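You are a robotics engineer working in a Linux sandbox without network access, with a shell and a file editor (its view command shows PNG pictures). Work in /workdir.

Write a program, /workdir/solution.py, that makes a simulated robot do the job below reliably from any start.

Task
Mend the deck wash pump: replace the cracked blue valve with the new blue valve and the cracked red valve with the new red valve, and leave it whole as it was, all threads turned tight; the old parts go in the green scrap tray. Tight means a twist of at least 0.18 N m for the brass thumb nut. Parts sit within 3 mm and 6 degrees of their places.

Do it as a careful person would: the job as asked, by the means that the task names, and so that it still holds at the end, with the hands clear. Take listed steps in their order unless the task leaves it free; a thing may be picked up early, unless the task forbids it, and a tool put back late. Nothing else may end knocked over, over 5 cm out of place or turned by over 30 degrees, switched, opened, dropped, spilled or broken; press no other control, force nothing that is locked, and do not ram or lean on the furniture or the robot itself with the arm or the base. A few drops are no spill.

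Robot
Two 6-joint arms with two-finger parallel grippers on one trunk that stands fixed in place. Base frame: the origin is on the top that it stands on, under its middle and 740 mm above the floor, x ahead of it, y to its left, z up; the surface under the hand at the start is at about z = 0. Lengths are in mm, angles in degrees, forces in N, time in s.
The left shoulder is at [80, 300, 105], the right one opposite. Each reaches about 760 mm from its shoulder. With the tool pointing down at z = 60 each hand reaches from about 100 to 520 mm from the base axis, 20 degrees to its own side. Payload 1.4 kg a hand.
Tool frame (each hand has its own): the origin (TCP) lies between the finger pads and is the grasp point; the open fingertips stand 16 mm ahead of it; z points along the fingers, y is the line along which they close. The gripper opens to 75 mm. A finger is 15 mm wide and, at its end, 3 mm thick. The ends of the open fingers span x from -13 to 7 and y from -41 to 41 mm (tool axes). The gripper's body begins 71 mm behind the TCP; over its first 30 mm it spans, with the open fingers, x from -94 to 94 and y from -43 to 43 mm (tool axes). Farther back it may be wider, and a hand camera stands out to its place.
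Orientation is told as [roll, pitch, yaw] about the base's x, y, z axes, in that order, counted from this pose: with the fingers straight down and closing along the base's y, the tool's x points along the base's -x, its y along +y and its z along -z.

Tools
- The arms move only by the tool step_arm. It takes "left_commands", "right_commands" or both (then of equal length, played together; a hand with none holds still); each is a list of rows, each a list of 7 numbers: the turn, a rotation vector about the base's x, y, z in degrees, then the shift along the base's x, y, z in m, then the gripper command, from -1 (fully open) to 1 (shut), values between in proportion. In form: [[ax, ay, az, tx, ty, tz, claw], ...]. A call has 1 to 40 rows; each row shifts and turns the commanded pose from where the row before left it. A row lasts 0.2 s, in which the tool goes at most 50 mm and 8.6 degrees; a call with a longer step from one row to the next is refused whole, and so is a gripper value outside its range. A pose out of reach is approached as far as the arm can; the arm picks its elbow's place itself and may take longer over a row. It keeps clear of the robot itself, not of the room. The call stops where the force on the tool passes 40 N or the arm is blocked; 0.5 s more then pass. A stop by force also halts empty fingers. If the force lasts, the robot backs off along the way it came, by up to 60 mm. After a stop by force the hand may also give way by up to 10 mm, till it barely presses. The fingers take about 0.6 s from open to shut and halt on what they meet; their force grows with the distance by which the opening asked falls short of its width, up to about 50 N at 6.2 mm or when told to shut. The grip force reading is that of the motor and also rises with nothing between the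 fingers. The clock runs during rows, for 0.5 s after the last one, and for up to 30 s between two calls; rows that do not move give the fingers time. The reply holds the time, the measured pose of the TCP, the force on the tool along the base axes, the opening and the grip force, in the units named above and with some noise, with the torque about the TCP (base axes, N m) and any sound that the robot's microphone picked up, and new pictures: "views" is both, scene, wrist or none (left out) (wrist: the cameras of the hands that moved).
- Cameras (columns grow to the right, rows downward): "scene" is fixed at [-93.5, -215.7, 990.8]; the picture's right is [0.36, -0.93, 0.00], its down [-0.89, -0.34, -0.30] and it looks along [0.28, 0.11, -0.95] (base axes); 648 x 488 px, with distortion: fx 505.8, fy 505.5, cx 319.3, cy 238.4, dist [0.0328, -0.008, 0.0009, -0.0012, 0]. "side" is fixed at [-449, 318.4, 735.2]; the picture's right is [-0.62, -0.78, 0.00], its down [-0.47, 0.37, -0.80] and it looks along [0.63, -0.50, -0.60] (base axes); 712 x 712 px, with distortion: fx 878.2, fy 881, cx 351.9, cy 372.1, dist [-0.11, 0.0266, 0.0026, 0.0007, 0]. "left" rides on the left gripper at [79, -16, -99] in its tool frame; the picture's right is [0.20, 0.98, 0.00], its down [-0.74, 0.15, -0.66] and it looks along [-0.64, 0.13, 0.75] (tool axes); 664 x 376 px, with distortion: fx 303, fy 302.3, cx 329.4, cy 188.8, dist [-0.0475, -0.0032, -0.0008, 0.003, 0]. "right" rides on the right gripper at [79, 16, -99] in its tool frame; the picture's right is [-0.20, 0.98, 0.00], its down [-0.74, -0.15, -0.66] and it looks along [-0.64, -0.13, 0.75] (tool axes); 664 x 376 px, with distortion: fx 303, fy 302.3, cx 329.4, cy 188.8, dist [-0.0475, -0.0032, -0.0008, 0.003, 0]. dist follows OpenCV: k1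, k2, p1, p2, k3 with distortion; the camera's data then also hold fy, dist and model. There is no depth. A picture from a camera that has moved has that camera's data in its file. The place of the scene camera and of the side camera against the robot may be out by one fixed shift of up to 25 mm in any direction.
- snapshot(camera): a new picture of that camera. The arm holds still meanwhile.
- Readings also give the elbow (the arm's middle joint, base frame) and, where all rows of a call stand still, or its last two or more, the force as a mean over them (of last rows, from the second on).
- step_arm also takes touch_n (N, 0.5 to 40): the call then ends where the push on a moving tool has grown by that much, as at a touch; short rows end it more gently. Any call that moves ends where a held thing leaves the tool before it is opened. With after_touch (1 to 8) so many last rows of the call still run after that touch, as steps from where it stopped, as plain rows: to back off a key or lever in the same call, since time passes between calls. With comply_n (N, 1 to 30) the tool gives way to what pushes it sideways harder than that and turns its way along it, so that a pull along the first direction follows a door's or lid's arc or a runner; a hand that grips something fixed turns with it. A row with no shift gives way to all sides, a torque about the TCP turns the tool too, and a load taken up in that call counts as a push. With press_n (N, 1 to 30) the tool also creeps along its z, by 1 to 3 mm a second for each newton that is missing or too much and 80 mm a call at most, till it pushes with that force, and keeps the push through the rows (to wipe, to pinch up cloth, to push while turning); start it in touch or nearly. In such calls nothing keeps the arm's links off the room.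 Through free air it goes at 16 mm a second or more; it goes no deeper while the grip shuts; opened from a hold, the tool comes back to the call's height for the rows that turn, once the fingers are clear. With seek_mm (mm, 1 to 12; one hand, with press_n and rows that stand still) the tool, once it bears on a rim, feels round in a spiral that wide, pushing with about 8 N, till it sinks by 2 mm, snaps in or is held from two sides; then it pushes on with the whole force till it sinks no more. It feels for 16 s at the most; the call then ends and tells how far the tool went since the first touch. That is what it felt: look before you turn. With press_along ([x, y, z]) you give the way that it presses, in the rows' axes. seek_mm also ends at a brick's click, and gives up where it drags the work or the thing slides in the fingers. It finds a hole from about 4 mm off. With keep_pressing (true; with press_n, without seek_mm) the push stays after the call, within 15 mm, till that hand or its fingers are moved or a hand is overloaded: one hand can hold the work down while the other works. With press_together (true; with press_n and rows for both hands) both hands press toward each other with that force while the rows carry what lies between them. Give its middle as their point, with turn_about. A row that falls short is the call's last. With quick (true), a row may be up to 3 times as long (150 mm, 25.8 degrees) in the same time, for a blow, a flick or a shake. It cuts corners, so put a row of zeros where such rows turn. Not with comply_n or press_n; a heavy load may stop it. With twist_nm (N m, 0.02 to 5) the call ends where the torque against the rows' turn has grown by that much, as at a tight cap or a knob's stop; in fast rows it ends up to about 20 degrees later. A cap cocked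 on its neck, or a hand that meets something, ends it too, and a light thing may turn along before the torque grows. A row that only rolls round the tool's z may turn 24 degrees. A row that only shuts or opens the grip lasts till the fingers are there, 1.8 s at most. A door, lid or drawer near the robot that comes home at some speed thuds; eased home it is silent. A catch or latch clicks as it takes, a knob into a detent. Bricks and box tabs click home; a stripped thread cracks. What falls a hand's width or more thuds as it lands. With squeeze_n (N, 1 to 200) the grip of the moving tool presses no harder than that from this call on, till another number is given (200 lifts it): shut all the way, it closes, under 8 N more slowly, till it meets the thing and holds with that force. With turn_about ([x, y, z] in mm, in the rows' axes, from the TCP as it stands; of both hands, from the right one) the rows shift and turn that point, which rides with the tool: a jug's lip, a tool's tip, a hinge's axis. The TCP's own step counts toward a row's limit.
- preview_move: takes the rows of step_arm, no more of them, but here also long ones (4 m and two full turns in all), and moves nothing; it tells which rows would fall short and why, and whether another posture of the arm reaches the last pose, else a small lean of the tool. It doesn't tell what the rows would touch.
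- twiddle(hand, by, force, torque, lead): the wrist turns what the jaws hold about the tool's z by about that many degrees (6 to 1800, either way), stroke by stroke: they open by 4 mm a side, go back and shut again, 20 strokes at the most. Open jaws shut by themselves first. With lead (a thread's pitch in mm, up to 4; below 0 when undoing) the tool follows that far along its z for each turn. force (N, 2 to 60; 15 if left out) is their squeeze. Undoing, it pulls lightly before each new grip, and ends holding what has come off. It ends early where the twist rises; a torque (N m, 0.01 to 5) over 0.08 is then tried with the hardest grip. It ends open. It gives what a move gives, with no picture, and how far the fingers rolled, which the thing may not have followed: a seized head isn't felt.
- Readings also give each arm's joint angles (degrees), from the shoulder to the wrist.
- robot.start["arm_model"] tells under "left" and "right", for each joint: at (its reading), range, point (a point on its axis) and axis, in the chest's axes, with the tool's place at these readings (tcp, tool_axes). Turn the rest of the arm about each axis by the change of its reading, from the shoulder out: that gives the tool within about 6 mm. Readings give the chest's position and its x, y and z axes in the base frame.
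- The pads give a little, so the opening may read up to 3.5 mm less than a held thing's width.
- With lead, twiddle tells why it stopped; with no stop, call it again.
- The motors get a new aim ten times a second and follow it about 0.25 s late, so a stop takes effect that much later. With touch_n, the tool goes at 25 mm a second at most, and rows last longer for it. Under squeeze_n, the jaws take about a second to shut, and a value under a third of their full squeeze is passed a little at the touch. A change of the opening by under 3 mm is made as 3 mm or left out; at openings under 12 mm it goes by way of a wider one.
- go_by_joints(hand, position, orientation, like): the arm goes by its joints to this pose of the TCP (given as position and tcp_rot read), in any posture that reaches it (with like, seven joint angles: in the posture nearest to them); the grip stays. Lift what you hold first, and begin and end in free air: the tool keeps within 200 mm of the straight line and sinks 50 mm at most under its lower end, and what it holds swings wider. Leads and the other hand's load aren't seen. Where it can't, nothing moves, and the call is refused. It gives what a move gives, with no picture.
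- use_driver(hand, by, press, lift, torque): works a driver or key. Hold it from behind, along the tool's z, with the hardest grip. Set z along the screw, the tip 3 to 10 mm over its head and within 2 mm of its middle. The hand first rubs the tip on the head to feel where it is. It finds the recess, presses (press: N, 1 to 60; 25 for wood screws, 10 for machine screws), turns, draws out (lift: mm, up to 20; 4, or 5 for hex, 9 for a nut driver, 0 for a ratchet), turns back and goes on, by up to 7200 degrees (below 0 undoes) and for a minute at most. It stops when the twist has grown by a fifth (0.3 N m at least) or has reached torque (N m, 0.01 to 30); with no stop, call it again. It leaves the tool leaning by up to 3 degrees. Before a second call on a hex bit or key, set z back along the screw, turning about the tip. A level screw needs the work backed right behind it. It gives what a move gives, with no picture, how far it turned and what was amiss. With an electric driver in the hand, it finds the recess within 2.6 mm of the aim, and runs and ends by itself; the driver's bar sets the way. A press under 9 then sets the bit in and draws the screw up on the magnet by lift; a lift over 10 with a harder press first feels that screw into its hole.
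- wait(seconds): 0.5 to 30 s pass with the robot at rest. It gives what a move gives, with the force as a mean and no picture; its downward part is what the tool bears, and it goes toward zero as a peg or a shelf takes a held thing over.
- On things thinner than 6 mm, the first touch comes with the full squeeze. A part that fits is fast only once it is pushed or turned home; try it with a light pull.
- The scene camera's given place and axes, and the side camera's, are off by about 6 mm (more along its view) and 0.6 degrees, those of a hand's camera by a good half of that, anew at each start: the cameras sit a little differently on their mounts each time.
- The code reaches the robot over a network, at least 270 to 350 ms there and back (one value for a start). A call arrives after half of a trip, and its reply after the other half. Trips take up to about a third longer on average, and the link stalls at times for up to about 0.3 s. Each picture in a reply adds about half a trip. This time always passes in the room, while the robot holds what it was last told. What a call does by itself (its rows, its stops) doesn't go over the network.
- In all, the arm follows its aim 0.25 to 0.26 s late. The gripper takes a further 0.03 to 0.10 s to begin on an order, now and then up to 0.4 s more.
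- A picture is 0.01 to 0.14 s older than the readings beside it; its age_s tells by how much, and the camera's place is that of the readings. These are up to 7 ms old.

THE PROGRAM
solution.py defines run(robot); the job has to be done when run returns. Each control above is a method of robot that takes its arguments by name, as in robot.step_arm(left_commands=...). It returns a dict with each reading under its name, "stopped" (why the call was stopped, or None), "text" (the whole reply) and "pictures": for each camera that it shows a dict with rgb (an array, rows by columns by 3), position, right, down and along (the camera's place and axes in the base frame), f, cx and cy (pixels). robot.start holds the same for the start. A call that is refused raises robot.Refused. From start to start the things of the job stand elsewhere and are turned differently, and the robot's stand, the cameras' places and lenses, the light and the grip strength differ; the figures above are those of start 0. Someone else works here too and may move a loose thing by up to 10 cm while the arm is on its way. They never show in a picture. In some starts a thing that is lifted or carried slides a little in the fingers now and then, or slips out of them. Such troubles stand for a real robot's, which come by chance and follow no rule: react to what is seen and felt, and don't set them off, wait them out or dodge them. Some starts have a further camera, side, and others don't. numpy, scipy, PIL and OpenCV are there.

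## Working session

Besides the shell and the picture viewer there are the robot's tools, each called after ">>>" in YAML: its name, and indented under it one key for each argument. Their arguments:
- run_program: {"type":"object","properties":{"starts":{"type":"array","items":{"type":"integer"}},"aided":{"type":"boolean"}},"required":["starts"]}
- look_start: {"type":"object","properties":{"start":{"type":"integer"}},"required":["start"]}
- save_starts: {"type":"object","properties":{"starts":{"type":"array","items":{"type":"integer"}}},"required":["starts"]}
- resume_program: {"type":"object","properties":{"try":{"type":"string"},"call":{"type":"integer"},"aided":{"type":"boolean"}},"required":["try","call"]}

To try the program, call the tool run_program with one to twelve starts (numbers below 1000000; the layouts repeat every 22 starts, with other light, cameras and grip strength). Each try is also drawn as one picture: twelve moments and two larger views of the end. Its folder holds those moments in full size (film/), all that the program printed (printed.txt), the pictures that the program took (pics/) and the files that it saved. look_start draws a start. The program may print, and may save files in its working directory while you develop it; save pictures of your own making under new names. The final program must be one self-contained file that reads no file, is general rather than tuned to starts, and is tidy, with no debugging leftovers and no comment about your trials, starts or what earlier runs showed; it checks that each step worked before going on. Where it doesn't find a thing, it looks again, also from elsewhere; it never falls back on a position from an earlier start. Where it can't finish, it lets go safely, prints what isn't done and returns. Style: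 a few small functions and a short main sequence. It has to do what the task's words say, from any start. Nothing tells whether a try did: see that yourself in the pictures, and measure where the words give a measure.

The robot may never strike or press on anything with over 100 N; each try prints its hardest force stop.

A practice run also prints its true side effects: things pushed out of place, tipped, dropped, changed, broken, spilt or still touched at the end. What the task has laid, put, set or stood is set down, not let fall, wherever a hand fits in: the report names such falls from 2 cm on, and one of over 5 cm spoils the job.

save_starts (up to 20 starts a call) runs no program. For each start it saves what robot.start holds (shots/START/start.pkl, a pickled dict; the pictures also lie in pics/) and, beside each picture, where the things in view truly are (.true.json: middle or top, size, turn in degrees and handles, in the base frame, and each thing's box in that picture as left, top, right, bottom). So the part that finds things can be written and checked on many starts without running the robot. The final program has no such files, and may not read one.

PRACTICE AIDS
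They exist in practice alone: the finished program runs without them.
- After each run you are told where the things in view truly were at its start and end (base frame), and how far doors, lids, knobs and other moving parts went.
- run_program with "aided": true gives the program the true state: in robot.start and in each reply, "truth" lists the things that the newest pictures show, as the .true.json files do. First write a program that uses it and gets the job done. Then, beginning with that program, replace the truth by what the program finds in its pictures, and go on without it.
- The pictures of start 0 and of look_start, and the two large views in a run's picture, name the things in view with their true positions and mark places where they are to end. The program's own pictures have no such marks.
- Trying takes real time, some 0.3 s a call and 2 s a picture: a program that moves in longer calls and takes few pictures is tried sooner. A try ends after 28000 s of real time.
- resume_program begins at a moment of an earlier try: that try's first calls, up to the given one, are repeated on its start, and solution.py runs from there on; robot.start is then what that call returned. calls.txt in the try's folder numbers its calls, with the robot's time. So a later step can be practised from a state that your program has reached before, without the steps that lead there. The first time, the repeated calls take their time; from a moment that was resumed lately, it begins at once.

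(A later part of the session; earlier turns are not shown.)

```bash
cd /workdir; cat dev/a_geo.py dev/b_model.py dev/c_view.py
```

```text
import contextlib
import functools
import itertools
from collections import Counter, namedtuple

import cv2
import numpy as np
from scipy.optimize import least_squares
from scipy.spatial import ConvexHull
from scipy.spatial.transform import Rotation

# ---------------------------------------------------------------- poses

inv, norm = np.linalg.inv, np.linalg.norm
UP = np.array([0.0, 0.0, 1.0])
TOOL_DOWN = np.diag([-1.0, 1.0, -1.0, 1.0])


def pose_of(position=(0, 0, 0), rotation=np.eye(3)):
    pose = np.eye(4)
    pose[:3, :3], pose[:3, 3] = rotation, position
    return pose


def shift(x=0, y=0, z=0):
    return pose_of((x, y, z))


def turn(x=0, y=0, z=0):
    return pose_of(rotation=Rotation.from_rotvec((x, y, z), degrees=True).as_matrix())


def from_twist(twist):
    """The pose for a rotation vector (degrees) followed by a shift (mm)."""
    return shift(*twist[3:]) @ turn(*twist[:3])


def to_twist(pose):
    turns = Rotation.from_matrix(pose[..., :3, :3].reshape(-1, 3, 3)).as_rotvec(degrees=True)
    return np.concatenate([turns.reshape(pose[..., :3, 3].shape), pose[..., :3, 3]], -1)


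def apply(pose, points):
    return np.asarray(points, float) @ pose[:3, :3].T + pose[:3, 3]


def heading(vector):
    return np.degrees(np.arctan2(vector[1], vector[0]))


def wrap(angle, period=360):
    return (angle + period / 2) % period - period / 2


def yaw_of(pose):
    return heading(pose[:, 1]) - 90


def tilt(pose):
    return np.degrees(np.arccos(np.clip(pose[2, 2], -1, 1)))


def spread(*sigmas):
    return np.diag(np.square(np.array(sigmas, float)))


# ---------------------------------------------------------------- shapes

def prism(half_x, half_y, radius, z0, z1, bevel=0.0):
    """The corners of an upright box with rounded vertical edges and a bevelled top."""
    steps = 8 if radius > 4 else 5
    angles = np.radians((np.arange(4 * steps) + 0.5) * 90 / steps)
    ring = np.c_[np.cos(angles), np.sin(angles)]
    core = np.sign(ring) * (half_x - radius, half_y - radius)
    levels = [(radius, z0)] + [(radius - bevel * (1 - np.cos(a)), z1 - bevel * (1 - np.sin(a)))
                               for a in np.radians([0, 30, 60, 90] if bevel else [0])]
    return np.vstack([np.c_[core + ring * r, np.full(len(ring), z)] for r, z in levels])


def cylinder(radius, z0, z1, bevel=0.0):
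    return prism(radius, radius, radius, z0, z1, bevel)


def hexagon(radius, z0, z1):
    angles = np.radians(np.arange(6) * 60)
    return np.array([(radius * np.cos(a), radius * np.sin(a), z) for a in angles for z in (z0, z1)])


def box(xs, ys, zs):
    return np.array([(x, y, z) for x in xs for y in ys for z in zs], float)


def segment_distance(points, start, end):
    way = end - start
    along = np.clip(((points - start) * way).sum(-1) / (way * way).sum(-1), 0, 1)
    return norm(points - start - along[..., None] * way, axis=-1)


class Shape:
    """Convex solids, with points along their edges and along rings drawn on their level faces."""

    def __init__(self, solids, rings=(), plain=(), seamless=False):
        self.corners = [np.array(s, float) for s in [*solids, *plain]]
        hulls = [ConvexHull(c) for c in self.corners]
        self.planes = [np.unique(h.equations.round(4), axis=0) for h in hulls]
        edges = [(*h.points[np.delete(h.simplices[i], k)], h.equations[i, :3], h.equations[j, :3], False)
                 for h in hulls[:len(solids)] for i, near in enumerate(h.neighbors) for k, j in enumerate(near)
                 if j > i and h.equations[i, :3] @ h.equations[j, :3] < 0.99999]
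        seams = Counter(corner for c in self.corners for corner in set(map(tuple, c)))
        edges = [e for e in edges
                 if not (seamless and e[0][2] == e[1][2] and seams[tuple(e[0])] > 1 and seams[tuple(e[1])] > 1)]
        for x, y, z, radius in rings:
            ring = cylinder(radius, z, z) + (x, y, 0)
            facing = UP if z > 0 else -UP
            edges += [(a, b, facing, facing, True) for a, b in zip(ring[:len(ring) // 2], np.roll(ring[:len(ring) // 2], 1, 0))]
        rows = []
        for a, b, first, second, marked in edges:
            count = int(np.ceil(norm(b - a) / 2))
            sharp = marked or (first @ second < 0.6 and not seamless)
            rows += [np.r_[a + (b - a) * (i + 0.5) / count, (b - a) / count, first, second, sharp] for i in range(count)]
        self.rows = np.array(rows).reshape(-1, 13)

    def outline(self, eye):
        """The edge points, and their steps along the edge, that face an eye at this place."""
        sight = eye - self.rows[:, :3]
        first, second = ((sight * self.rows[:, k:k + 3]).sum(1) > 0 for k in (6, 9))
        rows = self.rows[(first != second) | (first & (self.rows[:, 12] > 0))]
        return rows[:, :3], rows[:, 3:6]

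    def hides(self, points, eye, margin):
        """Which points the solids, grown by the margin, hide from the eye."""
        hidden = np.zeros(len(points), bool)
        for planes in self.planes:
            start = points @ planes[:, :3].T + planes[:, 3] - margin
            rate = (eye - points) @ planes[:, :3].T + 1e-9
            crossing = -start / rate
            enter = np.where(rate < 0, crossing, 0).max(1, initial=0)
            hidden |= enter < np.where(rate > 0, crossing, 1).min(1, initial=1)
        return hidden

    def gaps(self, points):
        """For each row of points, about how near it comes to each solid."""
        gaps = []
        for corners, planes in zip(self.corners, self.planes):
            gap = np.maximum(corners.min(0) - points, points - corners.max(0)).max(-1)
            near = gap < 25
            gap[near] = np.maximum(gap[near], (points[near] @ planes[:, :3].T + planes[:, 3]).max(-1))
            gaps.append(gap.min(-1))
        return gaps

    def skin(self):
        """Points spread over the solids' surfaces, the closer the nearer they are to the origin."""
        points = []
        for hull in map(ConvexHull, self.corners):
            for a, b, c in hull.points[hull.simplices]:
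                count = int(max(norm(b - a), norm(c - a), norm(c - b)) / 5) + 1
                points += [a + ((b - a) * i + (c - a) * j) / count for i in range(count + 1) for j in range(count + 1 - i)]
        points = np.vstack([*self.corners, points])
        cells = np.select([norm(points, axis=1) < 32, norm(points, axis=1) < 75], [5, 10], 20)[:, None]
        return points[np.unique(np.c_[points // cells, cells], axis=0, return_index=True)[1]]


# ---------------------------------------------------------------- the things, each in its own frame (mm)

STUD_X, STUD_TOP, SEAT_X, SEAT_FLOOR, BODY_TOP, HEAD_TOP = 58.0, 129.0, 23.0, 90.0, 100.0, 122.0
PORT_X, PORT_Y, PORT_Z, NUT_HEIGHT, TRAY_FLOOR = 23.0, -46.0, 88.6, 15.3, 4.0
ENDS = (-STUD_X, STUD_X)
BODY_SOLIDS = [prism(73.9, 34.05, 6.2, 77, BODY_TOP), prism(69.5, 52.1, 0.3, 8.4, 8.6), cylinder(34.2, 8.6, 77),
               *[apply(shift(x, 0, PORT_Z) @ turn(x=90), cylinder(7.6, 34, 56.8)) for x in (-PORT_X, PORT_X)]]
HEAD_SOLIDS = [prism(73.85, 27.85, 6, 0, 22), cylinder(16.7, 22, 40, bevel=1.5)]
CLOSED_SOLIDS = BODY_SOLIDS + [solid + (0, 0, BODY_TOP) for solid in HEAD_SOLIDS]

NUT = Shape([cylinder(13.55, 6, NUT_HEIGHT), cylinder(7.5, 0, 6)], rings=[(0, 0, NUT_HEIGHT, 3.46), (0, 0, 0, 3.46)])
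VALVE = Shape([cylinder(12.2, 1.4, 9.6), hexagon(7.15, 9.6, 24.2)])
HEAD = Shape(HEAD_SOLIDS, rings=[(x, 0, 22, 3.46) for x in ENDS])
TRAY = Shape([prism(55, 44.7, 5.5, 0, 25)])
TRAY_WALLS = Shape([], plain=[box(xs, ys, (0, 25)) for s in (-1, 1)
                              for xs, ys in (((-55, 55), (40 * s, 45 * s)), ((50 * s, 55 * s), (-45, 45)))])
OPEN_PUMP = Shape(BODY_SOLIDS + [cylinder(2.8, BODY_TOP, STUD_TOP) + (x, 0, 0) for x in ENDS],
                  rings=[(x, 0, BODY_TOP, 13.26) for x in (-SEAT_X, SEAT_X)])
CLOSED_PUMP = Shape(CLOSED_SOLIDS)
WHOLE_PUMP = Shape(CLOSED_SOLIDS + [NUT.corners[0] + (x, 0, HEAD_TOP) for x in ENDS],
                   rings=[(x, 0, HEAD_TOP + NUT_HEIGHT, 3.46) for x in ENDS])

# ---------------------------------------------------------------- the robot's own shape

OPEN, FINGER_END = 75.0, 16.0
# A finger's cross sections in the tool frame: z, near x, far x, inner y, outer y.
FINGER = [(14.4, 6.2, -4.7, 0, 2.7), (0, 6.3, -17.7, 0, 5.3), (-12.5, 6.5, -29, 0.8, 7.4), (-48, 6.5, -61, 3, 22)]
WRIST = Shape([], plain=[cylinder(31, -250, -75) + (-44, 0, 0), box((74, 98), (-28, 28), (-118, -94))])
POLE = Shape([], plain=[cylinder(48, 0, 42), cylinder(34, 42, 105),
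                        np.vstack([cylinder(18, 105, 105), cylinder(18, 700, 700) + (-190, 0, 0)])])


@functools.lru_cache(None)
def fingers(opening):
    """The gripper at this opening, in the tool frame."""
    solids, plain = [], [box((-94, 10), (-52, 52), (-80, -63))]
    for side in (-1, 1):
        cuts = [[(x, side * (y + opening / 2), z) for x, y in ((near, inner), (near, outer), (far, inner), (far, inner + 1))]
                for z, near, far, inner, outer in FINGER]
        solids += [a + b for a, b in zip(cuts, cuts[1:])]
        plain.append(box((7, -90), side * (np.array([3, 24]) + opening / 2), (-48, -70)))
    return Shape(solids, plain=plain, seamless=True)


# ---------------------------------------------------------------- pictures

class View:
    """An undistorted picture with its camera's pose and the things known to stand in the way."""

    def __init__(self, picture):
        self.lens = np.array([[picture["f"], 0, picture["cx"]],
                              [0, picture.get("fy", picture["f"]), picture["cy"]], [0, 0, 1]], float)
        self.size = picture["rgb"].shape[1::-1]
        maps = cv2.initUndistortRectifyMap(self.lens, np.array(picture.get("dist", np.zeros(5)), float), None,
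                                           self.lens, self.size, cv2.CV_32FC1)
        self.rgb = cv2.remap(np.ascontiguousarray(picture["rgb"]), *maps, cv2.INTER_CUBIC, borderMode=cv2.BORDER_REPLICATE)
        self.smooth = cv2.GaussianBlur(self.rgb.astype(np.float32), (0, 0), 0.6)
        self.hues = -np.diff(np.log(cv2.GaussianBlur(self.smooth, (0, 0), 0.6) + 6), axis=2)
        axes = Rotation.from_matrix(np.c_[picture["right"], picture["down"], picture["along"]]).as_matrix()
        self.told = self.camera = pose_of(picture["position"], axes)
        self.blockers = []

    def project(self, points):
        local = apply(inv(self.camera), points)
        return (local / np.maximum(local[..., 2:], 1e-3)) @ self.lens[:2].T

    def at_height(self, pixels, z):
        rays = np.c_[pixels, np.ones(len(pixels))] @ (self.camera[:3, :3] @ inv(self.lens)).T
        return self.camera[:3, 3] + rays * (z - self.camera[2, 3]) / np.minimum(rays[:, 2:], -1e-3)

    def mask(self, colour):
        """Where the picture has this colour."""
        warm, yellow = self.hues.transpose(2, 0, 1)
        return {"red": (warm > 0.48) & (yellow < 0.1 + 0.4 * warm) & (yellow > -0.2),
                "blue": (warm < -0.12) & (yellow < -0.22) & (warm + yellow < -0.45),
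                "green": (warm < -0.07) & (yellow > 0.03) & (self.smooth[..., 1] > 30),
                "grey": (np.abs(warm) < 0.13) & (np.abs(yellow) < 0.16),
                "brass": (warm > -0.1) & (warm < 0.5) & (yellow > 0.62)}[colour]

    def sample(self, image, points):
        columns, rows = np.round(self.project(points)).astype(int).T
        return image[rows, columns]

    def blobs(self, colour, z):
        """The patches of this colour as (place at the height z, area in square mm)."""
        _, _, stats, middles = cv2.connectedComponentsWithStats(self.mask(colour).astype(np.uint8))
        kept = 1 + np.flatnonzero(stats[1:, 4] >= 5)
        places = self.at_height(middles[kept], z)
        return zip(places, stats[kept, 4] * (apply(inv(self.camera), places)[:, 2] / self.lens[0, 0]) ** 2)

    def sees(self, points, others=(), margin=-0.3, border=4):
        """Which points lie in the picture and are hidden neither by the blockers nor by the others."""
        pixels = self.project(points)
        seen = np.all((pixels > border) & (pixels < np.array(self.size) - 1 - border), 1)
        for things, grow in ((others, margin), (self.blockers, 1.2)):
            for shape, pose in things:
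                back = inv(pose)
                seen[seen] = ~shape.hides(apply(back, points[seen]), apply(back, self.camera[:3, 3]), grow)
        return seen

    def overlap(self, shape, pose, coloured, others):
        """How well (0 to 1) the shape's picture and the coloured patch there agree, where both can be seen."""
        drawn = np.zeros(coloured.shape, np.uint8)
        for corners in shape.corners:
            pixels = np.clip(self.project(apply(pose, corners)), -2000, 2000)
            cv2.fillConvexPoly(drawn, cv2.convexHull(pixels.round().astype(np.int32)), 1)
        size = np.sqrt(drawn.sum())
        rows, columns = (k[::int(size ** 2 / 600) + 1] for k in np.nonzero(cv2.dilate(drawn, np.ones((int(size / 2) + 1,) * 2))))
        seen = self.sees(self.at_height(np.c_[columns, rows], apply(pose, shape.skin)[:, 2].mean()), others)
        drawn, coloured = drawn[rows, columns][seen] > 0, coloured[rows, columns][seen]
        return (drawn & coloured).sum() / ((drawn | coloured).sum() + 5)

    def contour(self, shape, pose, others):
        """The shape's visible edge points (in its own frame), their pixels, normals and weights."""
        points, steps = shape.outline(apply(inv(pose), self.camera[:3, 3]))
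        seen = self.sees(apply(pose, points), [(shape, pose), *others])
        points, steps = points[seen], steps[seen]
        pixels = self.project(apply(pose, points))
        along = self.project(apply(pose, points + steps)) - pixels
        length = norm(along, axis=1) + 1e-9
        return points, pixels, along[:, ::-1] * (1, -1) / length[:, None], np.minimum(length / 4, 1.5)

    def nearest_edges(self, pixels, normals, reach):
        """How far along each normal the likeliest edge lies, and how clear (0 to 1) it is."""
        steps = np.arange(-reach - 1.5, reach + 1.6, 0.5)
        line = pixels[:, None] + normals[:, None] * steps[:, None]
        side = normals[:, None, ::-1] * (1, -1)
        left, middle, right = (cv2.remap(self.smooth, (line + k * side).astype(np.float32), None, cv2.INTER_LINEAR,
                                         borderMode=cv2.BORDER_REPLICATE) for k in (-1, 0, 1))
        profile = (left + middle + right) / 3
        across = norm(profile[:, 2:] - profile[:, :-2], axis=2)
        along = norm(right - left, axis=2)[:, 2:-2] / 2
        before, here, after = across[:, :-2], across[:, 1:-1], across[:, 2:]
        clear = np.maximum(here - along, 0) / (4 + 0.04 * profile[:, 2:-2].mean(2))
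        clear = np.where((here >= before) & (here > after), clear ** 2 / (1 + clear ** 2), 0)
        best = np.arange(len(pixels)), np.argmax(clear * here ** 0.3 * np.exp(-(steps[2:-2] / reach) ** 2), 1)
        fraction = (before - after)[best] / np.minimum((before - 2 * here + after)[best], -1e-6) / 2
        return steps[2:-2][best[1]] + 0.5 * np.clip(fraction, -1, 1), clear[best]

    @functools.lru_cache(4)
    def direction_maps(self, slack):
        """For eight directions, how clear an edge that faces that way is within the slack of each pixel."""
        soft = cv2.GaussianBlur(self.smooth, (0, 0), 0.7)
        dx, dy = (cv2.Sobel(soft, -1, *order) / 8 for order in ((1, 0), (0, 1)))
        xx, yy, xy = (dx * dx).sum(2), (dy * dy).sum(2), (dx * dy).sum(2)
        angle, power = np.arctan2(2 * xy, xx - yy) / 2, (xx + yy) / (4 + 0.04 * soft.mean(2)) ** 2
        maps = [(power / (1 + power) * np.cos(angle - k * np.pi / 8) ** 8).astype(np.float32) for k in range(8)]
        near = [cv2.dilate(m, np.ones((2 * slack + 1,) * 2)) for m in maps]
        return [cv2.GaussianBlur(m, (0, 0), 0.4 * slack) - 0.7 * cv2.blur(m, (10 * slack + 5,) * 2) for m in near]


class Fit:
    """A shape's pose found in a picture, the information in it, and the share and amount of edge that agrees."""

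    def __init__(self, pose, information=np.zeros((6, 6)), share=0.0, amount=0.0):
        self.pose, self.information, self.share, self.amount = pose, information, share, amount

    def merit(self):
        return self.share * self.amount


def refine(view, shape, guess, covariance, others=(), reaches=(5, 3, 2, 1.5), start=None):
    """Pull the shape's edges onto the picture's, held to the guess by its covariance (a twist in its own frame)."""
    pose, prior = guess if start is None else start, inv(covariance)
    for reach in reaches:
        points, pixels, normals, length = view.contour(shape, pose, others)
        if len(points) < 8:
            return Fit(guess)
        offsets, clear = view.nearest_edges(pixels, normals, reach)
        targets = pixels + normals * offsets[:, None]
        for _ in range(3):
            relative = inv(view.camera) @ pose
            local = apply(relative, points)
            flat = local[:, :2] / local[:, 2:]
            errors = ((targets - flat * view.lens.diagonal()[:2] - view.lens[:2, 2]) * normals).sum(1)
            pull = normals * view.lens.diagonal()[:2] / local[:, 2:]
            pull = np.c_[pull, -(pull * flat).sum(1)] @ relative[:3, :3]
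            slope = np.c_[np.radians(np.cross(points, pull)), pull]
            agree = clear / (1 + (errors / (0.5 * reach)) ** 2) ** 2
            weighted = slope.T * agree * length / (0.6 * reach) ** 2
            information = weighted @ slope
            step = np.linalg.solve(information + prior, weighted @ errors - prior @ to_twist(inv(guess) @ pose))
            pose = pose @ from_twist(step)
    amount = (agree * length).sum()
    return Fit(pose, information, amount / length.sum(), amount)


def search(view, shape, guesses, covariance, radius, others=(), slack=2, tries=4, judge=Fit.merit, upright=False):
    """Slide each guess's outline over the picture by up to the radius (px), and refine the best matches.

    The covariance is about the shape's own axes or, if upright, about those of the base."""
    pad = radius + 5
    maps = [np.pad(m, pad) for m in view.direction_maps(slack)]
    found = []
    for guess in guesses:
        _, pixels, normals, length = view.contour(shape, guess, others)
        if len(pixels) < 8:
            continue
        picks = np.searchsorted(np.cumsum(length), (np.arange(120) + 0.5) / 120 * length.sum())
        bins = np.round(np.arctan2(normals[picks, 1], normals[picks, 0]) * 8 / np.pi).astype(int) % 8
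        score = sum(maps[b][v:v + 2 * radius + 1:slack, u:u + 2 * radius + 1:slack]
                    for b, (u, v) in zip(bins, np.round(pixels[picks]).astype(int) + 5))
        row, column = np.unravel_index(score.argmax(), score.shape)
        found.append((score.max(), guess, pixels.mean(0), np.array([column, row]) * slack - radius))
    fits = []
    for _, guess, middle, slide in sorted(found, key=lambda f: -f[0])[:tries]:
        axes = np.kron(np.eye(2), guess[:3, :3] if upright else np.eye(3))
        own = axes.T @ covariance @ axes
        fits.append(refine(view, shape, slid(view, guess, own, middle, slide), own, others, (2 * slack + 2, 4, 3, 2, 1.5)))
    return max(fits, key=judge, default=Fit(guesses[0]))


def slid(view, pose, covariance, middle, slide):
    """The likeliest change of the pose that moves its picture, round the middle pixel, by the slide."""
    depth = apply(inv(view.camera), pose[:3, 3])[2]
    pixels = middle + 25 * np.array([(1, 0), (-1, 0), (0, 1), (0, -1)])
    points = apply(inv(pose) @ view.camera, np.c_[pixels, np.ones(4)] @ inv(view.lens).T * depth)

    def misfit(twist):
        moved = view.project(apply(pose @ from_twist(twist), points))
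        return np.r_[(moved - pixels - slide).ravel(), np.linalg.solve(np.linalg.cholesky(covariance), twist)]

    return pose @ from_twist(least_squares(misfit, np.zeros(6), max_nfev=6).x)
```

```bash
cd /workdir; cat dev/d_find.py dev/e_cal.py dev/f_arm.py
```

```text
def hunt(view, shape, guess, covariance, others=()):
    """The best fit when the guess may be far off, by ever narrower rounds of random guesses."""
    best, random = Fit(guess), np.random.default_rng(0)
    for scale, radius, slack, count, tries in ((1.3, 100, 4, 100, 8), (0.7, 40, 3, 30, 4), (0.4, 12, 2, 20, 3)):
        twists = random.multivariate_normal(np.zeros(6), covariance * scale ** 2, count)
        guesses = [best.pose] + [best.pose @ from_twist(twist) for twist in twists]
        best = max(best, search(view, shape, guesses, covariance, radius, others, slack, tries), key=Fit.merit)
    return best


def find_pump(view):
    """The whole pump's fit in a distant picture, tried at each likely pair of hose ports or of nuts."""
    def spots(colour, z):
        return [place for place, area in view.blobs(colour, z) if 60 < area < 1200 and norm(place[:2]) < 450]

    pairs = [(a, b, PORT_Y) for a in spots("red", PORT_Z) for b in spots("blue", PORT_Z) if abs(norm(a - b) - 2 * PORT_X) < 12]
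    nuts = spots("brass", HEAD_TOP + 12)
    pairs += [(a, b, 0) for a in nuts for b in nuts if abs(norm(a - b) - 2 * STUD_X) < 12]
    guesses = [shift(*(a + b)[:2] / 2) @ turn(z=heading(a - b) + flip) @ shift(y=-y) for a, b, y in pairs
               for flip in ((0, 180) if y else (0,))]
    guesses = [g @ turn(z=yaw) for g in guesses for yaw in (-5, 0, 5)] or [np.eye(4)]
    return search(view, WHOLE_PUMP, guesses, spread(0.3, 0.3, 5, 15, 15, 1), 12, slack=1, tries=6)


# ---------------------------------------------------------------- where the hands truly are

class Joints:
    """An arm's kinematics in the base frame."""

    def __init__(self, model, chest):
        self.used = [i for i, axis in enumerate(model["axis"]) if any(axis)]
        self.at, self.range, axes, points = (np.array(model[key], float)[self.used] for key in ("at", "range", "axis", "point"))
        axes, self.points = axes / norm(axes, axis=1, keepdims=True), points + chest
        self.foot, self.sense = self.points[0] * (1, 1, 0), axes[0, 2]
        self.tool = pose_of(model["tcp"] + chest, Rotation.from_matrix(np.transpose(model["tool_axes"])).as_matrix())
        self.screws = np.zeros((6, 4, 4))
        self.screws[:, :3, :3], self.screws[:, :3, 3] = np.cross(np.eye(3), axes[:, None]), np.cross(self.points, axes)

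    def links(self, angles):
        """How each link has moved from where the model tells it."""
        turns = np.radians(angles - self.at)[..., None, None]
        moves = np.eye(4) + np.sin(turns) * self.screws + (1 - np.cos(turns)) * (self.screws @ self.screws)
        return list(itertools.accumulate(np.moveaxis(moves, -3, 0), np.matmul))

    def forward(self, angles):
        return self.links(angles)[-1] @ self.tool

    def bent(self, angles, errors):
        """The tool's true pose at these readings, given six joint offsets and the sag of three joints."""
        reach = (norm(self.forward(angles)[..., :2, 3] - self.foot[:2], axis=-1) - 280) / 100
        lean = (180 - angles[..., 1:4].sum(-1)) / 20
        true = angles + errors[:6]
        true[..., 1:4] += np.stack([reach, reach, lean], -1) * errors[6:9]
        return self.forward(true)

    def correction(self, angles, errors):
        return self.bent(angles, errors) @ inv(self.forward(angles))

    def solve(self, poses, errors):
        """The readings at which the tool truly has these poses, elbow up; far out of range where there are none."""
        poses = np.asarray(poses)
        bearing = heading((poses @ (-44, 0, -166, 1))[:, :3].T - self.foot[:, None])
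        angles = np.tile([0.0, 0, 115, 65, 90, 0], (len(poses), 1))
        angles[:, 0], angles[:, 5] = self.sense * bearing, self.sense * wrap(bearing - heading(-poses[:, :, 0].T))
        nudges, back = np.vstack([np.zeros(6), np.eye(6) * 0.01]), inv(poses)[:, None]
        busy = np.arange(len(poses))
        for _ in range(14):
            misses = to_twist(back[busy] @ self.bent(angles[busy, None] + nudges, errors))
            slope = (misses[:, 1:] - misses[:, :1]) / 0.01
            step = np.linalg.solve(slope @ slope.transpose(0, 2, 1) + 1e-6 * np.eye(6), slope @ misses[:, 0, :, None])[..., 0]
            angles[busy] -= step * 30 / np.maximum(np.abs(step).max(1, keepdims=True), 30)
            busy = busy[norm(misses[:, 0], axis=1) > 0.3]
            if not len(busy):
                break
        angles[busy] = 180
        return angles

    def slack(self, angles):
        """By how many degrees the joints stay inside their ranges."""
        return np.minimum(angles - self.range[:, 0], self.range[:, 1] - angles).min(-1)


class Calibration:
    """A Kalman filter for both arms' joint errors and camera mounts and for the pump's place."""

    MEAN = np.array([0] * 6 + [0.15, 0.1, 0] + [0] * 6, float)
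    SIGMA = np.array([2, 0.8, 0.9, 2.5, 2, 3, 0.1, 0.1, 0.1, 0.25, 0.25, 0.25, 3, 3, 3])
    DRIFT = spread(*([0.03] * 6 + [0] * 9) * 2, 0.05, 0.1, 0.1)
    PLAY = spread(0.1, 0.1, 0.12, 0.35, 0.35, 0.3)

    def __init__(self, joints):
        self.joints = joints
        self.values = np.r_[self.MEAN, self.MEAN, 0, 0, 0]
        self.covariance = spread(*self.SIGMA, *self.SIGMA, 0, 0, 0)

    def move_pump(self, pose, doubt):
        """Let the pump stand about here, give or take so many millimetres more."""
        self.values[30:] = heading(pose[:, 0]), *pose[:2, 3]
        self.covariance[30:, 30:] += spread(doubt / 3, doubt, doubt)

    def errors(self, side, values=None):
        return (self.values if values is None else values)[15 * (side == "left"):][:15]

    def pump(self, values=None):
        yaw, x, y = (self.values if values is None else values)[30:]
        return shift(x, y) @ turn(z=yaw)

    def camera(self, side, angles, told, values=None):
        errors = self.errors(side, values)
        return self.joints[side].correction(angles, errors) @ told @ from_twist(errors[9:])

    def slopes(self, function):
        """A function of the values and its derivatives by them."""
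        here = function(self.values)
        return here, np.array([function(self.values + d) - here for d in np.eye(33) * 1e-3]).T / 1e-3

    def expect(self, predict, tool):
        """The covariance of the pump's predicted pose in a camera, and the part of it that is the joints' play."""
        back = inv(predict(self.values))
        _, slope = self.slopes(lambda values: to_twist(back @ predict(values)))
        offset = inv(tool) @ self.pump()
        lever = np.array([to_twist(inv(offset) @ from_twist(d) @ offset) for d in np.eye(6) * 1e-3]).T / 1e-3
        play = lever @ self.PLAY @ lever.T
        return slope @ self.covariance @ slope.T + play, play

    def add(self, predict, seen, noise):
        """Take in a pose seen in a camera, given how the values predict it."""
        before, prior = self.values, self.covariance + self.DRIFT
        for _ in range(3):
            miss, slope = self.slopes(lambda values: to_twist(inv(seen) @ predict(values)))
            miss = miss + slope @ (before - self.values)
            total = slope @ prior @ slope.T + noise
            gain = prior @ slope.T @ inv(total + noise * max(miss @ inv(total) @ miss / 15 - 1, 0))
            self.values = before - gain @ miss
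        self.covariance = prior - gain @ slope @ prior
        self.covariance = (self.covariance + self.covariance.T) / 2


# ---------------------------------------------------------------- moving

class Trouble(Exception):
    """A step of the job that went wrong."""


def pointing_down(position, yaw):
    """The tool upright at this place, with its camera looking toward the yaw."""
    return shift(*position) @ turn(z=yaw) @ TOOL_DOWN


def crowding(gaps):
    return 6 * np.exp(-np.maximum(gaps, -8) / 8).sum(-1)


class Arm:
    """One arm, moved and read in true poses."""

    TUCKED = np.array([0.0, -22, 105, 84, 90, 0])
    LIFTS = np.array([0, 15, 30, 48, 75, 105, 135])

    def __init__(self, bench, side):
        self.bench, self.side, self.joints = bench, side, bench.calibration.joints[side]
        self.opening, self.goal = OPEN, self.told

    def reading(self, name):
        return self.bench.reply[f"{self.side}_{name}"]

    @property
    def angles(self):
        return np.array(self.reading("joint angles"))[self.joints.used]

    @property
    def told(self):
        rotation = Rotation.from_euler("xyz", self.reading("tcp_rot"), degrees=True).as_matrix()
        return pose_of(self.reading("position"), rotation) @ TOOL_DOWN

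    @property
    def errors(self):
        return self.bench.calibration.errors(self.side)

    @property
    def pose(self):
        return self.joints.correction(self.angles, self.errors) @ self.told

    @property
    def load(self):
        return next((thing for thing in self.bench.things if thing.carrier is self), None)

    def bearing(self, place):
        return heading(place[:2] - self.joints.foot[:2])

    def solve(self, poses):
        return self.joints.solve(poses, self.errors)

    def eased(self, pose, slack=1.0):
        """The pose, with the fingers swung outward about their tips as little as the wrist's range needs."""
        frame, leans = shift(*apply(pose, (0, 0, 8))) @ turn(z=self.bearing(pose[:, 3])), np.arange(0, 31, 6)
        wrist = self.solve([frame @ turn(y=-lean) @ inv(frame) @ pose for lean in leans])[:, 3]
        lean = np.interp(slack - self.joints.range[3, 1], -wrist, leans)
        return frame @ turn(y=-lean) @ inv(frame) @ pose

    def rows(self, postures, step=25.0, turning=8.0):
        """Rows that lead on from the last goal through these joint readings."""
        if self.joints.slack(postures).min() < -4:
            raise Trouble(f"the {self.side} arm does not reach that far")
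        rows = []
        for goal in self.joints.forward(postures):
            rotation, way = to_twist(goal @ inv(self.goal))[:3], goal[:3, 3] - self.goal[:3, 3]
            count = int(max(norm(way) / step, norm(rotation) / turning) + 1)
            rows += [[*map(float, rotation / count), *map(float, way / count / 1000), self.claw]] * count
            self.goal = goal
        return rows

    @property
    def claw(self):
        return 1 - 2 * self.opening / OPEN

    def still(self, count=1):
        return [[0.0] * 6 + [self.claw]] * count

    def send(self, rows, **options):
        """Play the rows; whether they ended at a touch or a twist that the options ask for."""
        if max(norm(row[:3]) for row in rows) > 8.5:
            options["quick"] = True
        for first in range(0, len(rows), 40):
            reply = self.bench.call("step_arm", **{f"{self.side}_commands": rows[first:first + 40]}, **options)
            stopped = reply["stopped"] or ""
            if stopped or "out of reach" in reply["text"]:
                self.goal = self.told
            if stopped:
                break
        if stopped and "asked" not in stopped:
            self.bench.call("wait", seconds=1)
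        if self.load and self.reading("grip_width") < self.load.grip.width - 7:
            raise Trouble(f"the {self.load.lose()} has left the fingers")
        if stopped and "asked" not in stopped:
            raise Trouble(stopped)
        return bool(stopped)

    def move(self, *poses, step=25.0, **options):
        return self.send(self.rows(self.solve(poses), step) + self.still(), **options)

    def rebase(self, share=1.0):
        """In free air, let the next rows also take up this share of what the soft joints have left over."""
        self.goal = self.goal @ from_twist(to_twist(inv(self.goal) @ self.told) * share)

    def settle(self, pose, within=0.9, step=12.0):
        """Go to the pose through free air, as closely as the joints' friction lets."""
        for _ in range(3):
            self.move(pose, step=step)
            miss = to_twist(inv(pose) @ self.pose)
            miss = norm(miss[3:]) + norm(miss[:3]) * 0.5
            self.rebase(1 if miss > 2.5 else 0.6)
            if miss < within:
                break

    def lower(self, pose, touch=6):
        """Go down to the pose, but stop at a touch; whether that came well before the end."""
        way = np.linspace(0, (self.pose - pose)[2, 3], 4, endpoint=False)[::-1]
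        self.move(*[shift(z=height) @ pose for height in way], step=2.5, touch_n=touch)
        return self.pose[2, 3] > pose[2, 3] + 4

    def rise(self, height):
        """Go straight up, as far as the joints let."""
        postures = self.solve([self.eased(shift(z=z) @ self.pose) for z in np.linspace(0, height, int(abs(height) / 25) + 2)[1:]])
        postures = postures[np.logical_and.accumulate(self.joints.slack(postures) > 0)]
        if height > 0 and len(postures):
            self.goal = self.told
            self.send(self.rows(postures, 10) + self.still())
            self.rebase()

    def back_off(self):
        """After a mishap, open the fingers unless they carry something, and get clear."""
        with contextlib.suppress(Trouble):
            if not self.load:
                self.grip(max(self.opening, 42))
            self.rise(min(40, 180 - self.pose[2, 3]))

    def grip(self, opening, **options):
        self.opening = opening
        self.send(self.still(), **options)
        return self.reading("grip_width")

    def gaps(self, postures, opening=None, target=None):
        """How near the hand comes to each obstacle in each posture; its load counts, unless it is the target."""
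        skin = [fingers(round(opening or self.reading("grip_width"))).skin, WRIST.skin]
        if self.load not in (None, target):
            skin.append(apply(self.load.local, self.load.shape.skin))
        poses = self.joints.bent(postures, self.errors)
        points = np.vstack(skin) @ poses[:, :3, :3].transpose(0, 2, 1) + poses[:, None, :3, 3]
        gaps = [points[..., 2].min(-1)]
        for shape, pose in self.bench.scenery(target, self.load):
            gaps += shape.gaps(apply(inv(pose), points))
        upper = self.joints.links(postures + self.errors[:6])[1][:, None, :3]
        shoulder, elbow = (upper @ np.r_[self.joints.points[k], 1] for k in (1, 2))
        own = [segment_distance(points, *ends).min(-1) - radius for *ends, radius in
               ((self.joints.foot, self.joints.foot + 90 * UP, 42), (shoulder, shoulder + UP, 46), (shoulder, elbow, 33))]
        return np.array(gaps + [gap - 6 for gap in own + POLE.gaps(points)]).T

    def previewed(self, postures):
        """Whether the robot itself finds all these postures in reach, one after the other."""
        goal, rows = self.goal, self.rows(postures, 999, 999)
        self.goal = goal
        return "fall short" not in self.bench.robot.preview_move(**{f"{self.side}_commands": rows})["text"]

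    def route(self, goal, then=()):
        """Postures on a clear way to the goal, straight or by way of tucked ones; None if there is none."""
        if self.joints.slack(goal) < 0:
            return None
        start, ways = self.angles, []
        first, last = (np.r_[end[0], self.TUCKED[1:5], end[5]] for end in (start, goal))
        square = [np.r_[end[0], self.TUCKED[1:]] for end in (start, goal)]
        for vias in ([], [first], [last], [first, last], square, [first, *square, last]):
            stations = [start, *vias, goal]
            way = np.vstack([start] + [np.linspace(a, b, int(norm((b - a) * (1, 1.3, 1.3, 1, 1, 0.4)) / 7) + 2)[1:]
                                       for a, b in zip(stations, stations[1:])])
            gaps = self.gaps(way)
            if np.all(gaps.min(0) > np.minimum(gaps[[0, -1]].min(0) - 1, 7)):
                ways.append((len(way) / 8 + crowding(gaps.min(0)), way[1:]))
        for _, way in sorted(ways, key=lambda w: w[0])[:2]:
            if self.previewed(np.vstack([way[::-1][::len(way) // 25 + 1][::-1], *then])):
                return way
        return None

    def travel(self, posture, then=()):
        """Go to the posture on a clear way, if there is one and the postures to follow are in reach too."""
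        way = self.route(posture, then)
        if way is not None:
            self.send(self.rows(way, 25 if self.load else 35) + self.still())
            self.rebase()
        return way is not None

    def tuck(self):
        if np.abs(self.angles - self.TUCKED).max() > 5:
            self.travel(self.TUCKED)

    def rate(self, goals, least, opening, target):
        """For each goal, how awkward it is to come down to it from at least so high, and the postures of that way."""
        lines = self.solve([shift(z=lift) @ goal for goal in goals for lift in self.LIFTS]).reshape(len(goals), -1, 6)
        free = np.logical_and.accumulate(self.joints.slack(lines) > 2.5, 1)
        gaps = self.gaps(np.vstack([self.angles, lines[free]]), opening, target)
        room = np.full((*free.shape, gaps.shape[1]), -1.0)
        room[free] = gaps[1:]
        room[..., 0] += 4 * free
        room = np.minimum.accumulate(room, 1)
        costs = crowding(room) - self.LIFTS / 60 + np.abs(lines[:, :1, 5]) / 80
        costs[(room.min(-1) < 0) | (self.LIFTS < least)] = np.inf
        return costs.min(1), [line[level::-1] for line, level in zip(lines, costs.argmin(1))]

    def approach(self, goals, costs, least, opening, target):
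        """Go to above the best of the goals that is in reach; its index and the height above it."""
        awkward, lines = self.rate(goals, least, opening, target)
        for index in np.argsort(awkward + costs)[:30]:
            if np.isfinite(awkward[index]) and self.travel(lines[index][0], lines[index][1:]):
                return index, self.LIFTS[len(lines[index]) - 1]
        raise Trouble(f"the {self.side} hand finds no way in for the {target.name}")
```

```bash
cd /workdir; cat dev/g_bench.py
```

```text
# ---------------------------------------------------------------- keeping track of the things

# A grip: the height of its middle on the thing, that of the fingertips over the ground, widths (mm) and force (N).
Grip = namedtuple("Grip", "middle tips width opening squeeze")
# A kind: its distinct yaws, the tilts at which it can lie, the heights over its home at which it can rest,
# the height over its home at which it enters, and its grips when it stands and when it has toppled.
Kind = namedtuple("Kind", "shape bulk height yaws tilts perches entry grips", defaults=((), (), 0, ()))
NUT_KIND = Kind(NUT, NUT, NUT_HEIGHT, (0,), (45, 90, 180), (5.7,), 7,
                (Grip(10.6, 2.5, 27, 42, 25), Grip(10.6, 2.5, 27, 46, 25)))
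VALVE_KIND = Kind(VALVE, VALVE, 25, (0, -15, 15, 30), (90, 110, 180), (0,), 10,
                  (Grip(20, 13.2, 12.4, 30, 30), Grip(5.5, 2.5, 24.4, 44, 25)))
HEAD_KIND = Kind(HEAD, HEAD, 40, range(-90, 90, 15), (), (0, 15, 29), 29, (Grip(33, 25, 33, 52, 45),))
TRAY_KIND = Kind(TRAY, TRAY_WALLS, 25, range(-90, 90, 15))
TABLE = np.array([(x, y, 0.0) for x in range(-150, 400, 10) for y in range(-520, 520, 10)])


class Thing:
    """A loose thing, with its pose on what carries it: the pump, the tray, a hand, or the table (None)."""

    def __init__(self, name, kind, colour, carrier=None, home=None):
        self.__dict__.update(kind._asdict())
        self.name, self.colour, self.carrier, self.home = name, colour, carrier, home
        self.local = home if carrier else None
        self.last = self.grip = None

    @property
    def pose(self):
        return self.local if self.carrier is None else self.carrier.pose @ self.local

    @property
    def middle(self):
        return apply(self.pose, self.height / 2 * UP)

    @property
    def toppled(self):
        return tilt(self.pose) > 25

    @property
    def at_home(self):
        miss = (self.local - self.home)[:3, 3] if isinstance(self.carrier, Pump) else np.full(3, np.inf)
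        return norm(miss[:2]) < 3 and abs(miss[2]) < 3.5

    def laid(self, angle):
        """Its pose when it rests on the ground at this tilt, with its middle over the origin."""
        pose = turn(y=angle) @ shift(z=-self.height / 2)
        return shift(z=-apply(pose, self.shape.skin)[:, 2].min() if angle else self.height / 2) @ pose

    def put(self, pose, carrier=None):
        self.carrier, self.local = carrier, pose if carrier is None else inv(carrier.pose) @ pose

    def lose(self):
        self.last, self.carrier, self.local = self.pose, None, None
        return self.name


class Pump:
    name, bulk, carrier = "pump", OPEN_PUMP, None

    def __init__(self, calibration):
        self.calibration = calibration

    @property
    def pose(self):
        return self.calibration.pump()

    def doubt(self, millimetres):
        self.calibration.move_pump(self.pose, millimetres)


class Bench:
    """The robot and all that it knows of the things before it."""

    def __init__(self, robot):
        self.robot, self.reply = robot, dict(robot.start)
        chest = np.array(self.reply["chest position"])
        self.calibration = Calibration({s: Joints(self.reply["arm_model"][s], chest) for s in ("right", "left")})
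        self.right, self.left = self.arms = Arm(self, "right"), Arm(self, "left")
        self.pump, self.tray = Pump(self.calibration), Thing("scrap tray", TRAY_KIND, "green")
        self.head = Thing("pump head", HEAD_KIND, "grey", self.pump, shift(z=BODY_TOP))
        self.nuts = [Thing("thumb nut", NUT_KIND, "brass", self.pump, shift(x, 0, HEAD_TOP)) for x in ENDS]
        self.old = [Thing(f"cracked {colour} valve", VALVE_KIND, colour, self.pump, shift(x, 0, SEAT_FLOOR))
                    for colour, x in (("blue", -SEAT_X), ("red", SEAT_X))]
        self.new = [Thing(f"new {valve.colour} valve", VALVE_KIND, valve.colour, home=valve.home) for valve in self.old]
        self.things = [self.tray, self.head, *self.nuts, *self.old, *self.new]
        self.bare = np.zeros(len(TABLE), bool)

    def call(self, tool, **arguments):
        reply = getattr(self.robot, tool)(**arguments)
        self.reply.update(reply)
        return reply

    def known(self, *but):
        return [thing for thing in self.things if thing not in but and thing.pose is not None]

    def scenery(self, *but):
        """The solids and poses of all things whose place is known."""
        return [(thing.bulk, thing.pose) for thing in [self.pump] * (self.pump not in but) + self.known(*but)]

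    def shelves(self):
        """The level faces onto which a small thing can fall: their pose and half sizes, and whether it is the tray."""
        faces = [(self.pump, 8.6, (69, 52)), (self.pump, BODY_TOP, (74, 34)), (self.head, 22, (74, 28)), (self.tray, TRAY_FLOOR, (50, 40))]
        return [(thing.pose @ shift(z=z), half, thing is self.tray) for thing, z, half in faces if thing.pose is not None]

    def pump_as_it_stands(self):
        """The pump's shape, and the things that are part of it."""
        if not self.head.at_home:
            return OPEN_PUMP, []
        if all(nut.carrier is self.pump and nut.local[2, 3] < HEAD_TOP + 0.5 for nut in self.nuts):
            return WHOLE_PUMP, [self.head, *self.nuts, *self.old, *self.new]
        return CLOSED_PUMP, [self.head]


# ---------------------------------------------------------------- looking

def aim(arm, view):
    view.camera = arm.bench.calibration.camera(arm.side, arm.angles, view.told)
    view.blockers = [(fingers(round(arm.reading("grip_width"))), arm.pose), (POLE, np.eye(4))]
    return view


def snapshot(arm):
    return aim(arm, View(arm.bench.call("snapshot", camera=arm.side)["pictures"][arm.side]))


def sight_fingers(arm, view):
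    """Learn from the open fingers how the camera sits on the hand."""
    calibration, (shape, tool) = arm.bench.calibration, view.blockers.pop(0)
    fit = search(view, shape, [tool], spread(0.3, 0.3, 0.3, 3, 3, 3), 22, tries=1)
    if fit.share > 0.45:
        calibration.add(lambda values: inv(view.told @ from_twist(calibration.errors(arm.side, values)[9:])) @ arm.told,
                        inv(view.camera) @ fit.pose, inv(fit.information) + spread(0.2, 0.2, 0.2, 0.4, 0.2, 0.4))
    DEBUG(view, f"fingers {fit.share:.2f}")
    aim(arm, view)


def sight_pump(arm, view, wide=False):
    """The pump's fit in this picture, which also refines the calibration; None if it isn't seen."""
    def predict(values):
        return inv(calibration.camera(arm.side, arm.angles, view.told, values)) @ calibration.pump(values)

    bench, calibration = arm.bench, arm.bench.calibration
    shape, parts = bench.pump_as_it_stands()
    others, (covariance, play) = bench.scenery(bench.pump, *parts), calibration.expect(predict, arm.pose)
    if wide:
        fit = hunt(view, shape, bench.pump.pose, covariance, others)
    else:
        fit = search(view, shape, [bench.pump.pose], 2 * covariance + spread(0, 0, 0.3, 1, 1, 0), 12, others)
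    DEBUG(view, f"pump {arm.side} {fit.share:.2f} {fit.amount:.0f} {to_twist(inv(arm.pose) @ bench.pump.pose @ inv(fit.pose) @ arm.pose)}", (shape, fit.pose), *others)
    if fit.share < (0.4 if wide else 0.3) or fit.amount < 30:
        return None
    seen = inv(view.camera) @ fit.pose
    calibration.add(predict, seen, inv(fit.information + 1e-4 * np.eye(6)) + play)
    aim(arm, view)
    return view.camera @ seen


def see_pump(arm, view):
    """The pump's pose as seen in this picture; if it is not there, it is looked for anew."""
    seen = sight_pump(arm, view)
    if seen is None:
        arm.rise(25)
        arm.bench.pump.doubt(35)
        calibrate(arm, 2)
        raise Trouble("the pump is not where it was")
    return seen


def fit_thing(view, thing, guesses, freedom, doubt, others):
    """The thing's fit within about so many millimetres of the guesses; None unless its edges and its colour agree."""
    def agreement(fit):
        return 1 if thing.shape is HEAD else view.overlap(thing.shape, fit.pose, coloured, others)

    coloured = view.mask(thing.colour) | (thing.shape is NUT) & (view.smooth[..., :2].min(2) > 240)
    radius = int(doubt * view.lens[0, 0] / norm(guesses[0][:3, 3] - view.camera[:3, 3])) + 2
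    fit = search(view, thing.shape, guesses, freedom, radius, others, tries=min(len(guesses), 24), upright=True,
                 judge=lambda fit: np.sqrt(fit.merit()) * agreement(fit) ** 2)
    overlap = agreement(fit)
    DEBUG(view, f"{thing.name} {fit.share:.2f} {fit.amount:.0f} col {overlap:.2f} t{tilt(fit.pose):.0f} d {(fit.pose - guesses[0])[:3, 3]}", (thing.shape, fit.pose), *others, thing=thing, pose=fit.pose)
    good = fit.share > 0.42 and fit.amount > 25 if thing.shape is HEAD else fit.share > 0.25 and fit.amount > 8 and overlap > 0.45
    fit.share *= overlap
    return fit if good else None


def on_level(thing, doubt):
    """The freedom of a thing that rests on a level face."""
    return spread(0.02, 0.02, 8, doubt, doubt, 2 if thing.shape is HEAD else 0.02)


def sight(arm, view, thing, doubt=10):
    """Whether the thing is seen about where it was thought to stand; its pose is brought up to date."""
    guesses = [thing.pose @ turn(z=yaw) for yaw in (thing.yaws if thing.shape is VALVE else [0])]
    fit = fit_thing(view, thing, guesses, on_level(thing, doubt), doubt, arm.bench.scenery(thing))
    if fit:
        thing.put(fit.pose, thing.carrier)
    return fit is not None


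def sight_load(arm, view):
    """Bring up to date how the load lies between the fingers, where it may have slid down."""
    thing = arm.load
    freedom = spread(2, 2, 3, 2, 2, 3) if thing.shape is HEAD else spread(0.02, 0.02, 0.02, 0.1, 0.1, 3)
    fit = fit_thing(view, thing, [thing.pose], freedom, 4, arm.bench.scenery(thing))
    if fit:
        thing.put(fit.pose, arm)


def candidates(bench, view, thing):
    """Where the thing may be, going by this picture: what would carry it, guesses at its pose, and their doubt."""
    others = bench.scenery(thing)
    poses = [turn(z=yaw) for yaw in thing.yaws]
    if thing.last is not None:
        poses += [turn(z=yaw) @ thing.laid(angle) for angle in thing.tilts for yaw in (range(0, 360, 20) if angle < 180 else [0])]
        yield bench.pump, [bench.pump.pose @ thing.home @ shift(z=z) @ turn(z=yaw) for z in thing.perches
                           for yaw in (thing.yaws if thing.shape is VALVE else [0])] if thing.perches else [], 5
    if thing.shape is HEAD:
        offsets = itertools.product(range(-80, 81, 40), repeat=2)
        yield None, [shift(*thing.last[:2, 3] + offset) @ turn(z=yaw_of(thing.last)) @ pose for offset in offsets for pose in poses], 25
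        return
    size = np.ptp(thing.shape.skin[:, :2], axis=0).prod()
    for shelf, half, in_tray in [(np.eye(4), None, False)] + bench.shelves() * (thing is not bench.tray):
        for place, area in view.blobs(thing.colour, shelf[2, 3] + thing.height / 2):
            near = norm(TABLE[:, :2] - place[:2], axis=1) < np.sqrt(size) + 15
            on_it = bench.bare[near].sum() > 0.2 * near.sum() if half is None else np.all(np.abs(apply(inv(shelf), place)[:2]) < half)
            if 0.15 * size < area < 3 * size and on_it and view.sees(place[None], others, 3)[0]:
                yield bench.tray if in_tray else None, [shift(*place[:2], shelf[2, 3]) @ pose for pose in poses], np.sqrt(size) / 4


def discover(arm, view, thing):
    """Whether the thing is seen anywhere in this picture, and for the most part."""
    bench, found = arm.bench, []
    for carrier, guesses, doubt in candidates(bench, view, thing):
        fit = guesses and fit_thing(view, thing, guesses, on_level(thing, 10), doubt, bench.scenery(thing))
        if fit and view.sees(apply(fit.pose, thing.shape.skin)).mean() > 0.7:
            middle = apply(fit.pose, thing.height / 2 * UP)
            if all(norm(other.middle - middle) > 15 for other in bench.known(thing) if other.shape is thing.shape):
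                found.append((fit.share + 0.03 * (carrier is bench.pump), fit.pose, carrier))
    if found:
        thing.put(*max(found, key=lambda entry: entry[0])[1:])
    return bool(found)


def look_at(arm, thing, view):
    """See that the thing still stands where it did, or where it has gone."""
    if thing.carrier is arm.bench.pump:
        see_pump(arm, view)
    doubtful = thing.last is not None and thing.tilts and thing.carrier is not arm.bench.pump
    if doubtful and discover(arm, view, thing) or not (doubtful and thing.toppled) and sight(arm, view, thing):
        return
    thing.lose()
    if not discover(arm, view, thing):
        raise Trouble(f"the {thing.name} is not where it was")


def scan(arm, weights):
    """Pictures of the table, each from where the most of its weighted places that are still unseen show."""
    if not arm.load:
        arm.grip(OPEN)
    view = snapshot(arm)
    mount, (hand, _), scenery = inv(arm.pose) @ view.camera, view.blockers[0], arm.bench.scenery(arm.load) + [(POLE, np.eye(4))]
    postures = np.array([arm.TUCKED + (bearing, *stretch, 0, roll) for bearing in range(-90, 151, 20)
                         for stretch in ((0, 0, 0), (18, -14, 0)) for roll in (-95, -50, 0, 50, 95)])
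    postures = postures[arm.gaps(postures).min(1) > 15]
    shown = []
    for tool in arm.joints.bent(postures, arm.errors):
        view.camera, view.blockers = tool @ mount, []
        near = (weights > 0) & (norm(TABLE - view.camera[:3, 3], axis=1) < 400) & view.sees(TABLE, border=30)
        near[near] = view.sees(TABLE[near], [(hand, tool), *scenery], 5)
        shown.append(near)
    shown, weights = np.array(shown), weights.copy()
    for _ in range(10):
        best = np.argmax(shown @ weights - 1e-3 * norm(postures - arm.angles, axis=1))
        if arm.travel(postures[best]):
            view = snapshot(arm)
            note_bare_table(arm.bench, view)
            yield view
            weights[shown[best]] *= 0.2
        shown[best] = False


def note_bare_table(bench, view):
    """Mark which places show nothing but the table's own colour."""
    seen = view.sees(TABLE, bench.scenery(), 3) & (norm(TABLE - view.camera[:3, 3], axis=1) < 430)
    if seen.sum() > 100:
        hues = view.sample(view.hues, TABLE[seen])
        wood = np.median(hues[hues[:, 1] >= np.percentile(hues[:, 1], 55)], 0)
        bench.bare[seen] = (np.abs(hues[:, 0] - wood[0]) < 0.14) & (np.abs(hues[:, 1] - 1.15 * wood[1]) < 0.7 * wood[1])
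        DEBUG(view, f"bare {wood}", marks=(TABLE[seen], bench.bare[seen]))


def locate(arm, *things):
    """Look over the table until the place of each of these things is known."""
    missing = [thing for thing in things if thing.pose is None]
    if missing:
        near = (arm.bench.pump.pose if missing[0].last is None else missing[0].last)[:3, 3] * (1, 1, 0)
        for view in scan(arm, np.exp(-norm(TABLE - near, axis=1) / 110) * (norm(TABLE - arm.joints.foot, axis=1) < 400)):
            missing = [thing for thing in missing if not discover(arm, view, thing)]
            if not missing:
                return
        raise Trouble(f"the {missing[0].name} is nowhere to be seen")


def free_spot(arm, thing):
    """A place in easy reach with bare table all round it, for this thing."""
    bench, reach, radius = arm.bench, norm(TABLE - arm.joints.foot, axis=1), 105 if thing.shape is HEAD else 60
    costs = np.abs(reach - 245) * 3 + norm(TABLE - bench.pump.pose[:3, 3], axis=1)
    spots = [k for k in np.argsort(costs) if 205 < reach[k] < 300 and TABLE[k, 0] > 100]
    views = scan(arm, ((reach > 130) & (reach < 370) & (TABLE[:, 0] > 100)) * 1.0)
    while True:
        taken = np.any([np.min(shape.gaps(apply(inv(pose), TABLE[:, None] + UP * 10)), 0) < 10 for shape, pose in bench.scenery(thing)], 0)
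        for spot in TABLE[spots]:
            disc = norm(TABLE - spot - (spot - arm.joints.foot) / 12, axis=1) < radius
            if bench.bare[disc].mean() > 0.96 and not taken[disc].any():
                return spot
        if next(views, None) is None:
            raise Trouble("there is no free place on the table")


def get_bearings(bench):
    """Find the pump from afar, then learn from close by how each arm and its camera are truly set."""
    for bearing in (0, -50, 50):
        for arm in bench.arms:
            arm.send(arm.rows(np.linspace(arm.angles, arm.TUCKED + np.eye(6)[0] * bearing, 8)[1:], 35) + arm.still())
            arm.rebase()
        cameras = [camera for camera in ("scene", "side") if camera in bench.robot.start["pictures"]]
        fit = max((find_pump(View(bench.call("snapshot", camera=camera)["pictures"][camera])) for camera in cameras), key=Fit.merit)
        if fit.share > 0.3:
            break
    else:
        raise Trouble("the pump is nowhere to be seen")
    bench.calibration.move_pump(fit.pose, 18)
    for arm in reversed(bench.arms):
        calibrate(arm, 3)
        arm.tuck()


def calibrate(arm, wanted):
    """Look at the pump from several sides, until it has been made out in so many pictures."""
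    sightings = 0
    for back, height, roll in [(40, 205, 0), (15, 195, -45), (25, 195, 45)] * 3:
        middle = arm.bench.pump.pose[:3, 3]
        yaw = arm.bearing(middle) + roll
        outward = turn(z=yaw)[:3, 0]
        if arm.travel(arm.solve([arm.eased(pointing_down(middle - back * outward + height * UP, yaw), 4)])[0]):
            view = snapshot(arm)
            if arm.opening == OPEN:
                sight_fingers(arm, view)
            sightings += sight_pump(arm, view, wide=sightings < 2) is not None
        if sightings == wanted:
            return
    raise Trouble(f"the {arm.side} hand's camera does not make out the pump")
```

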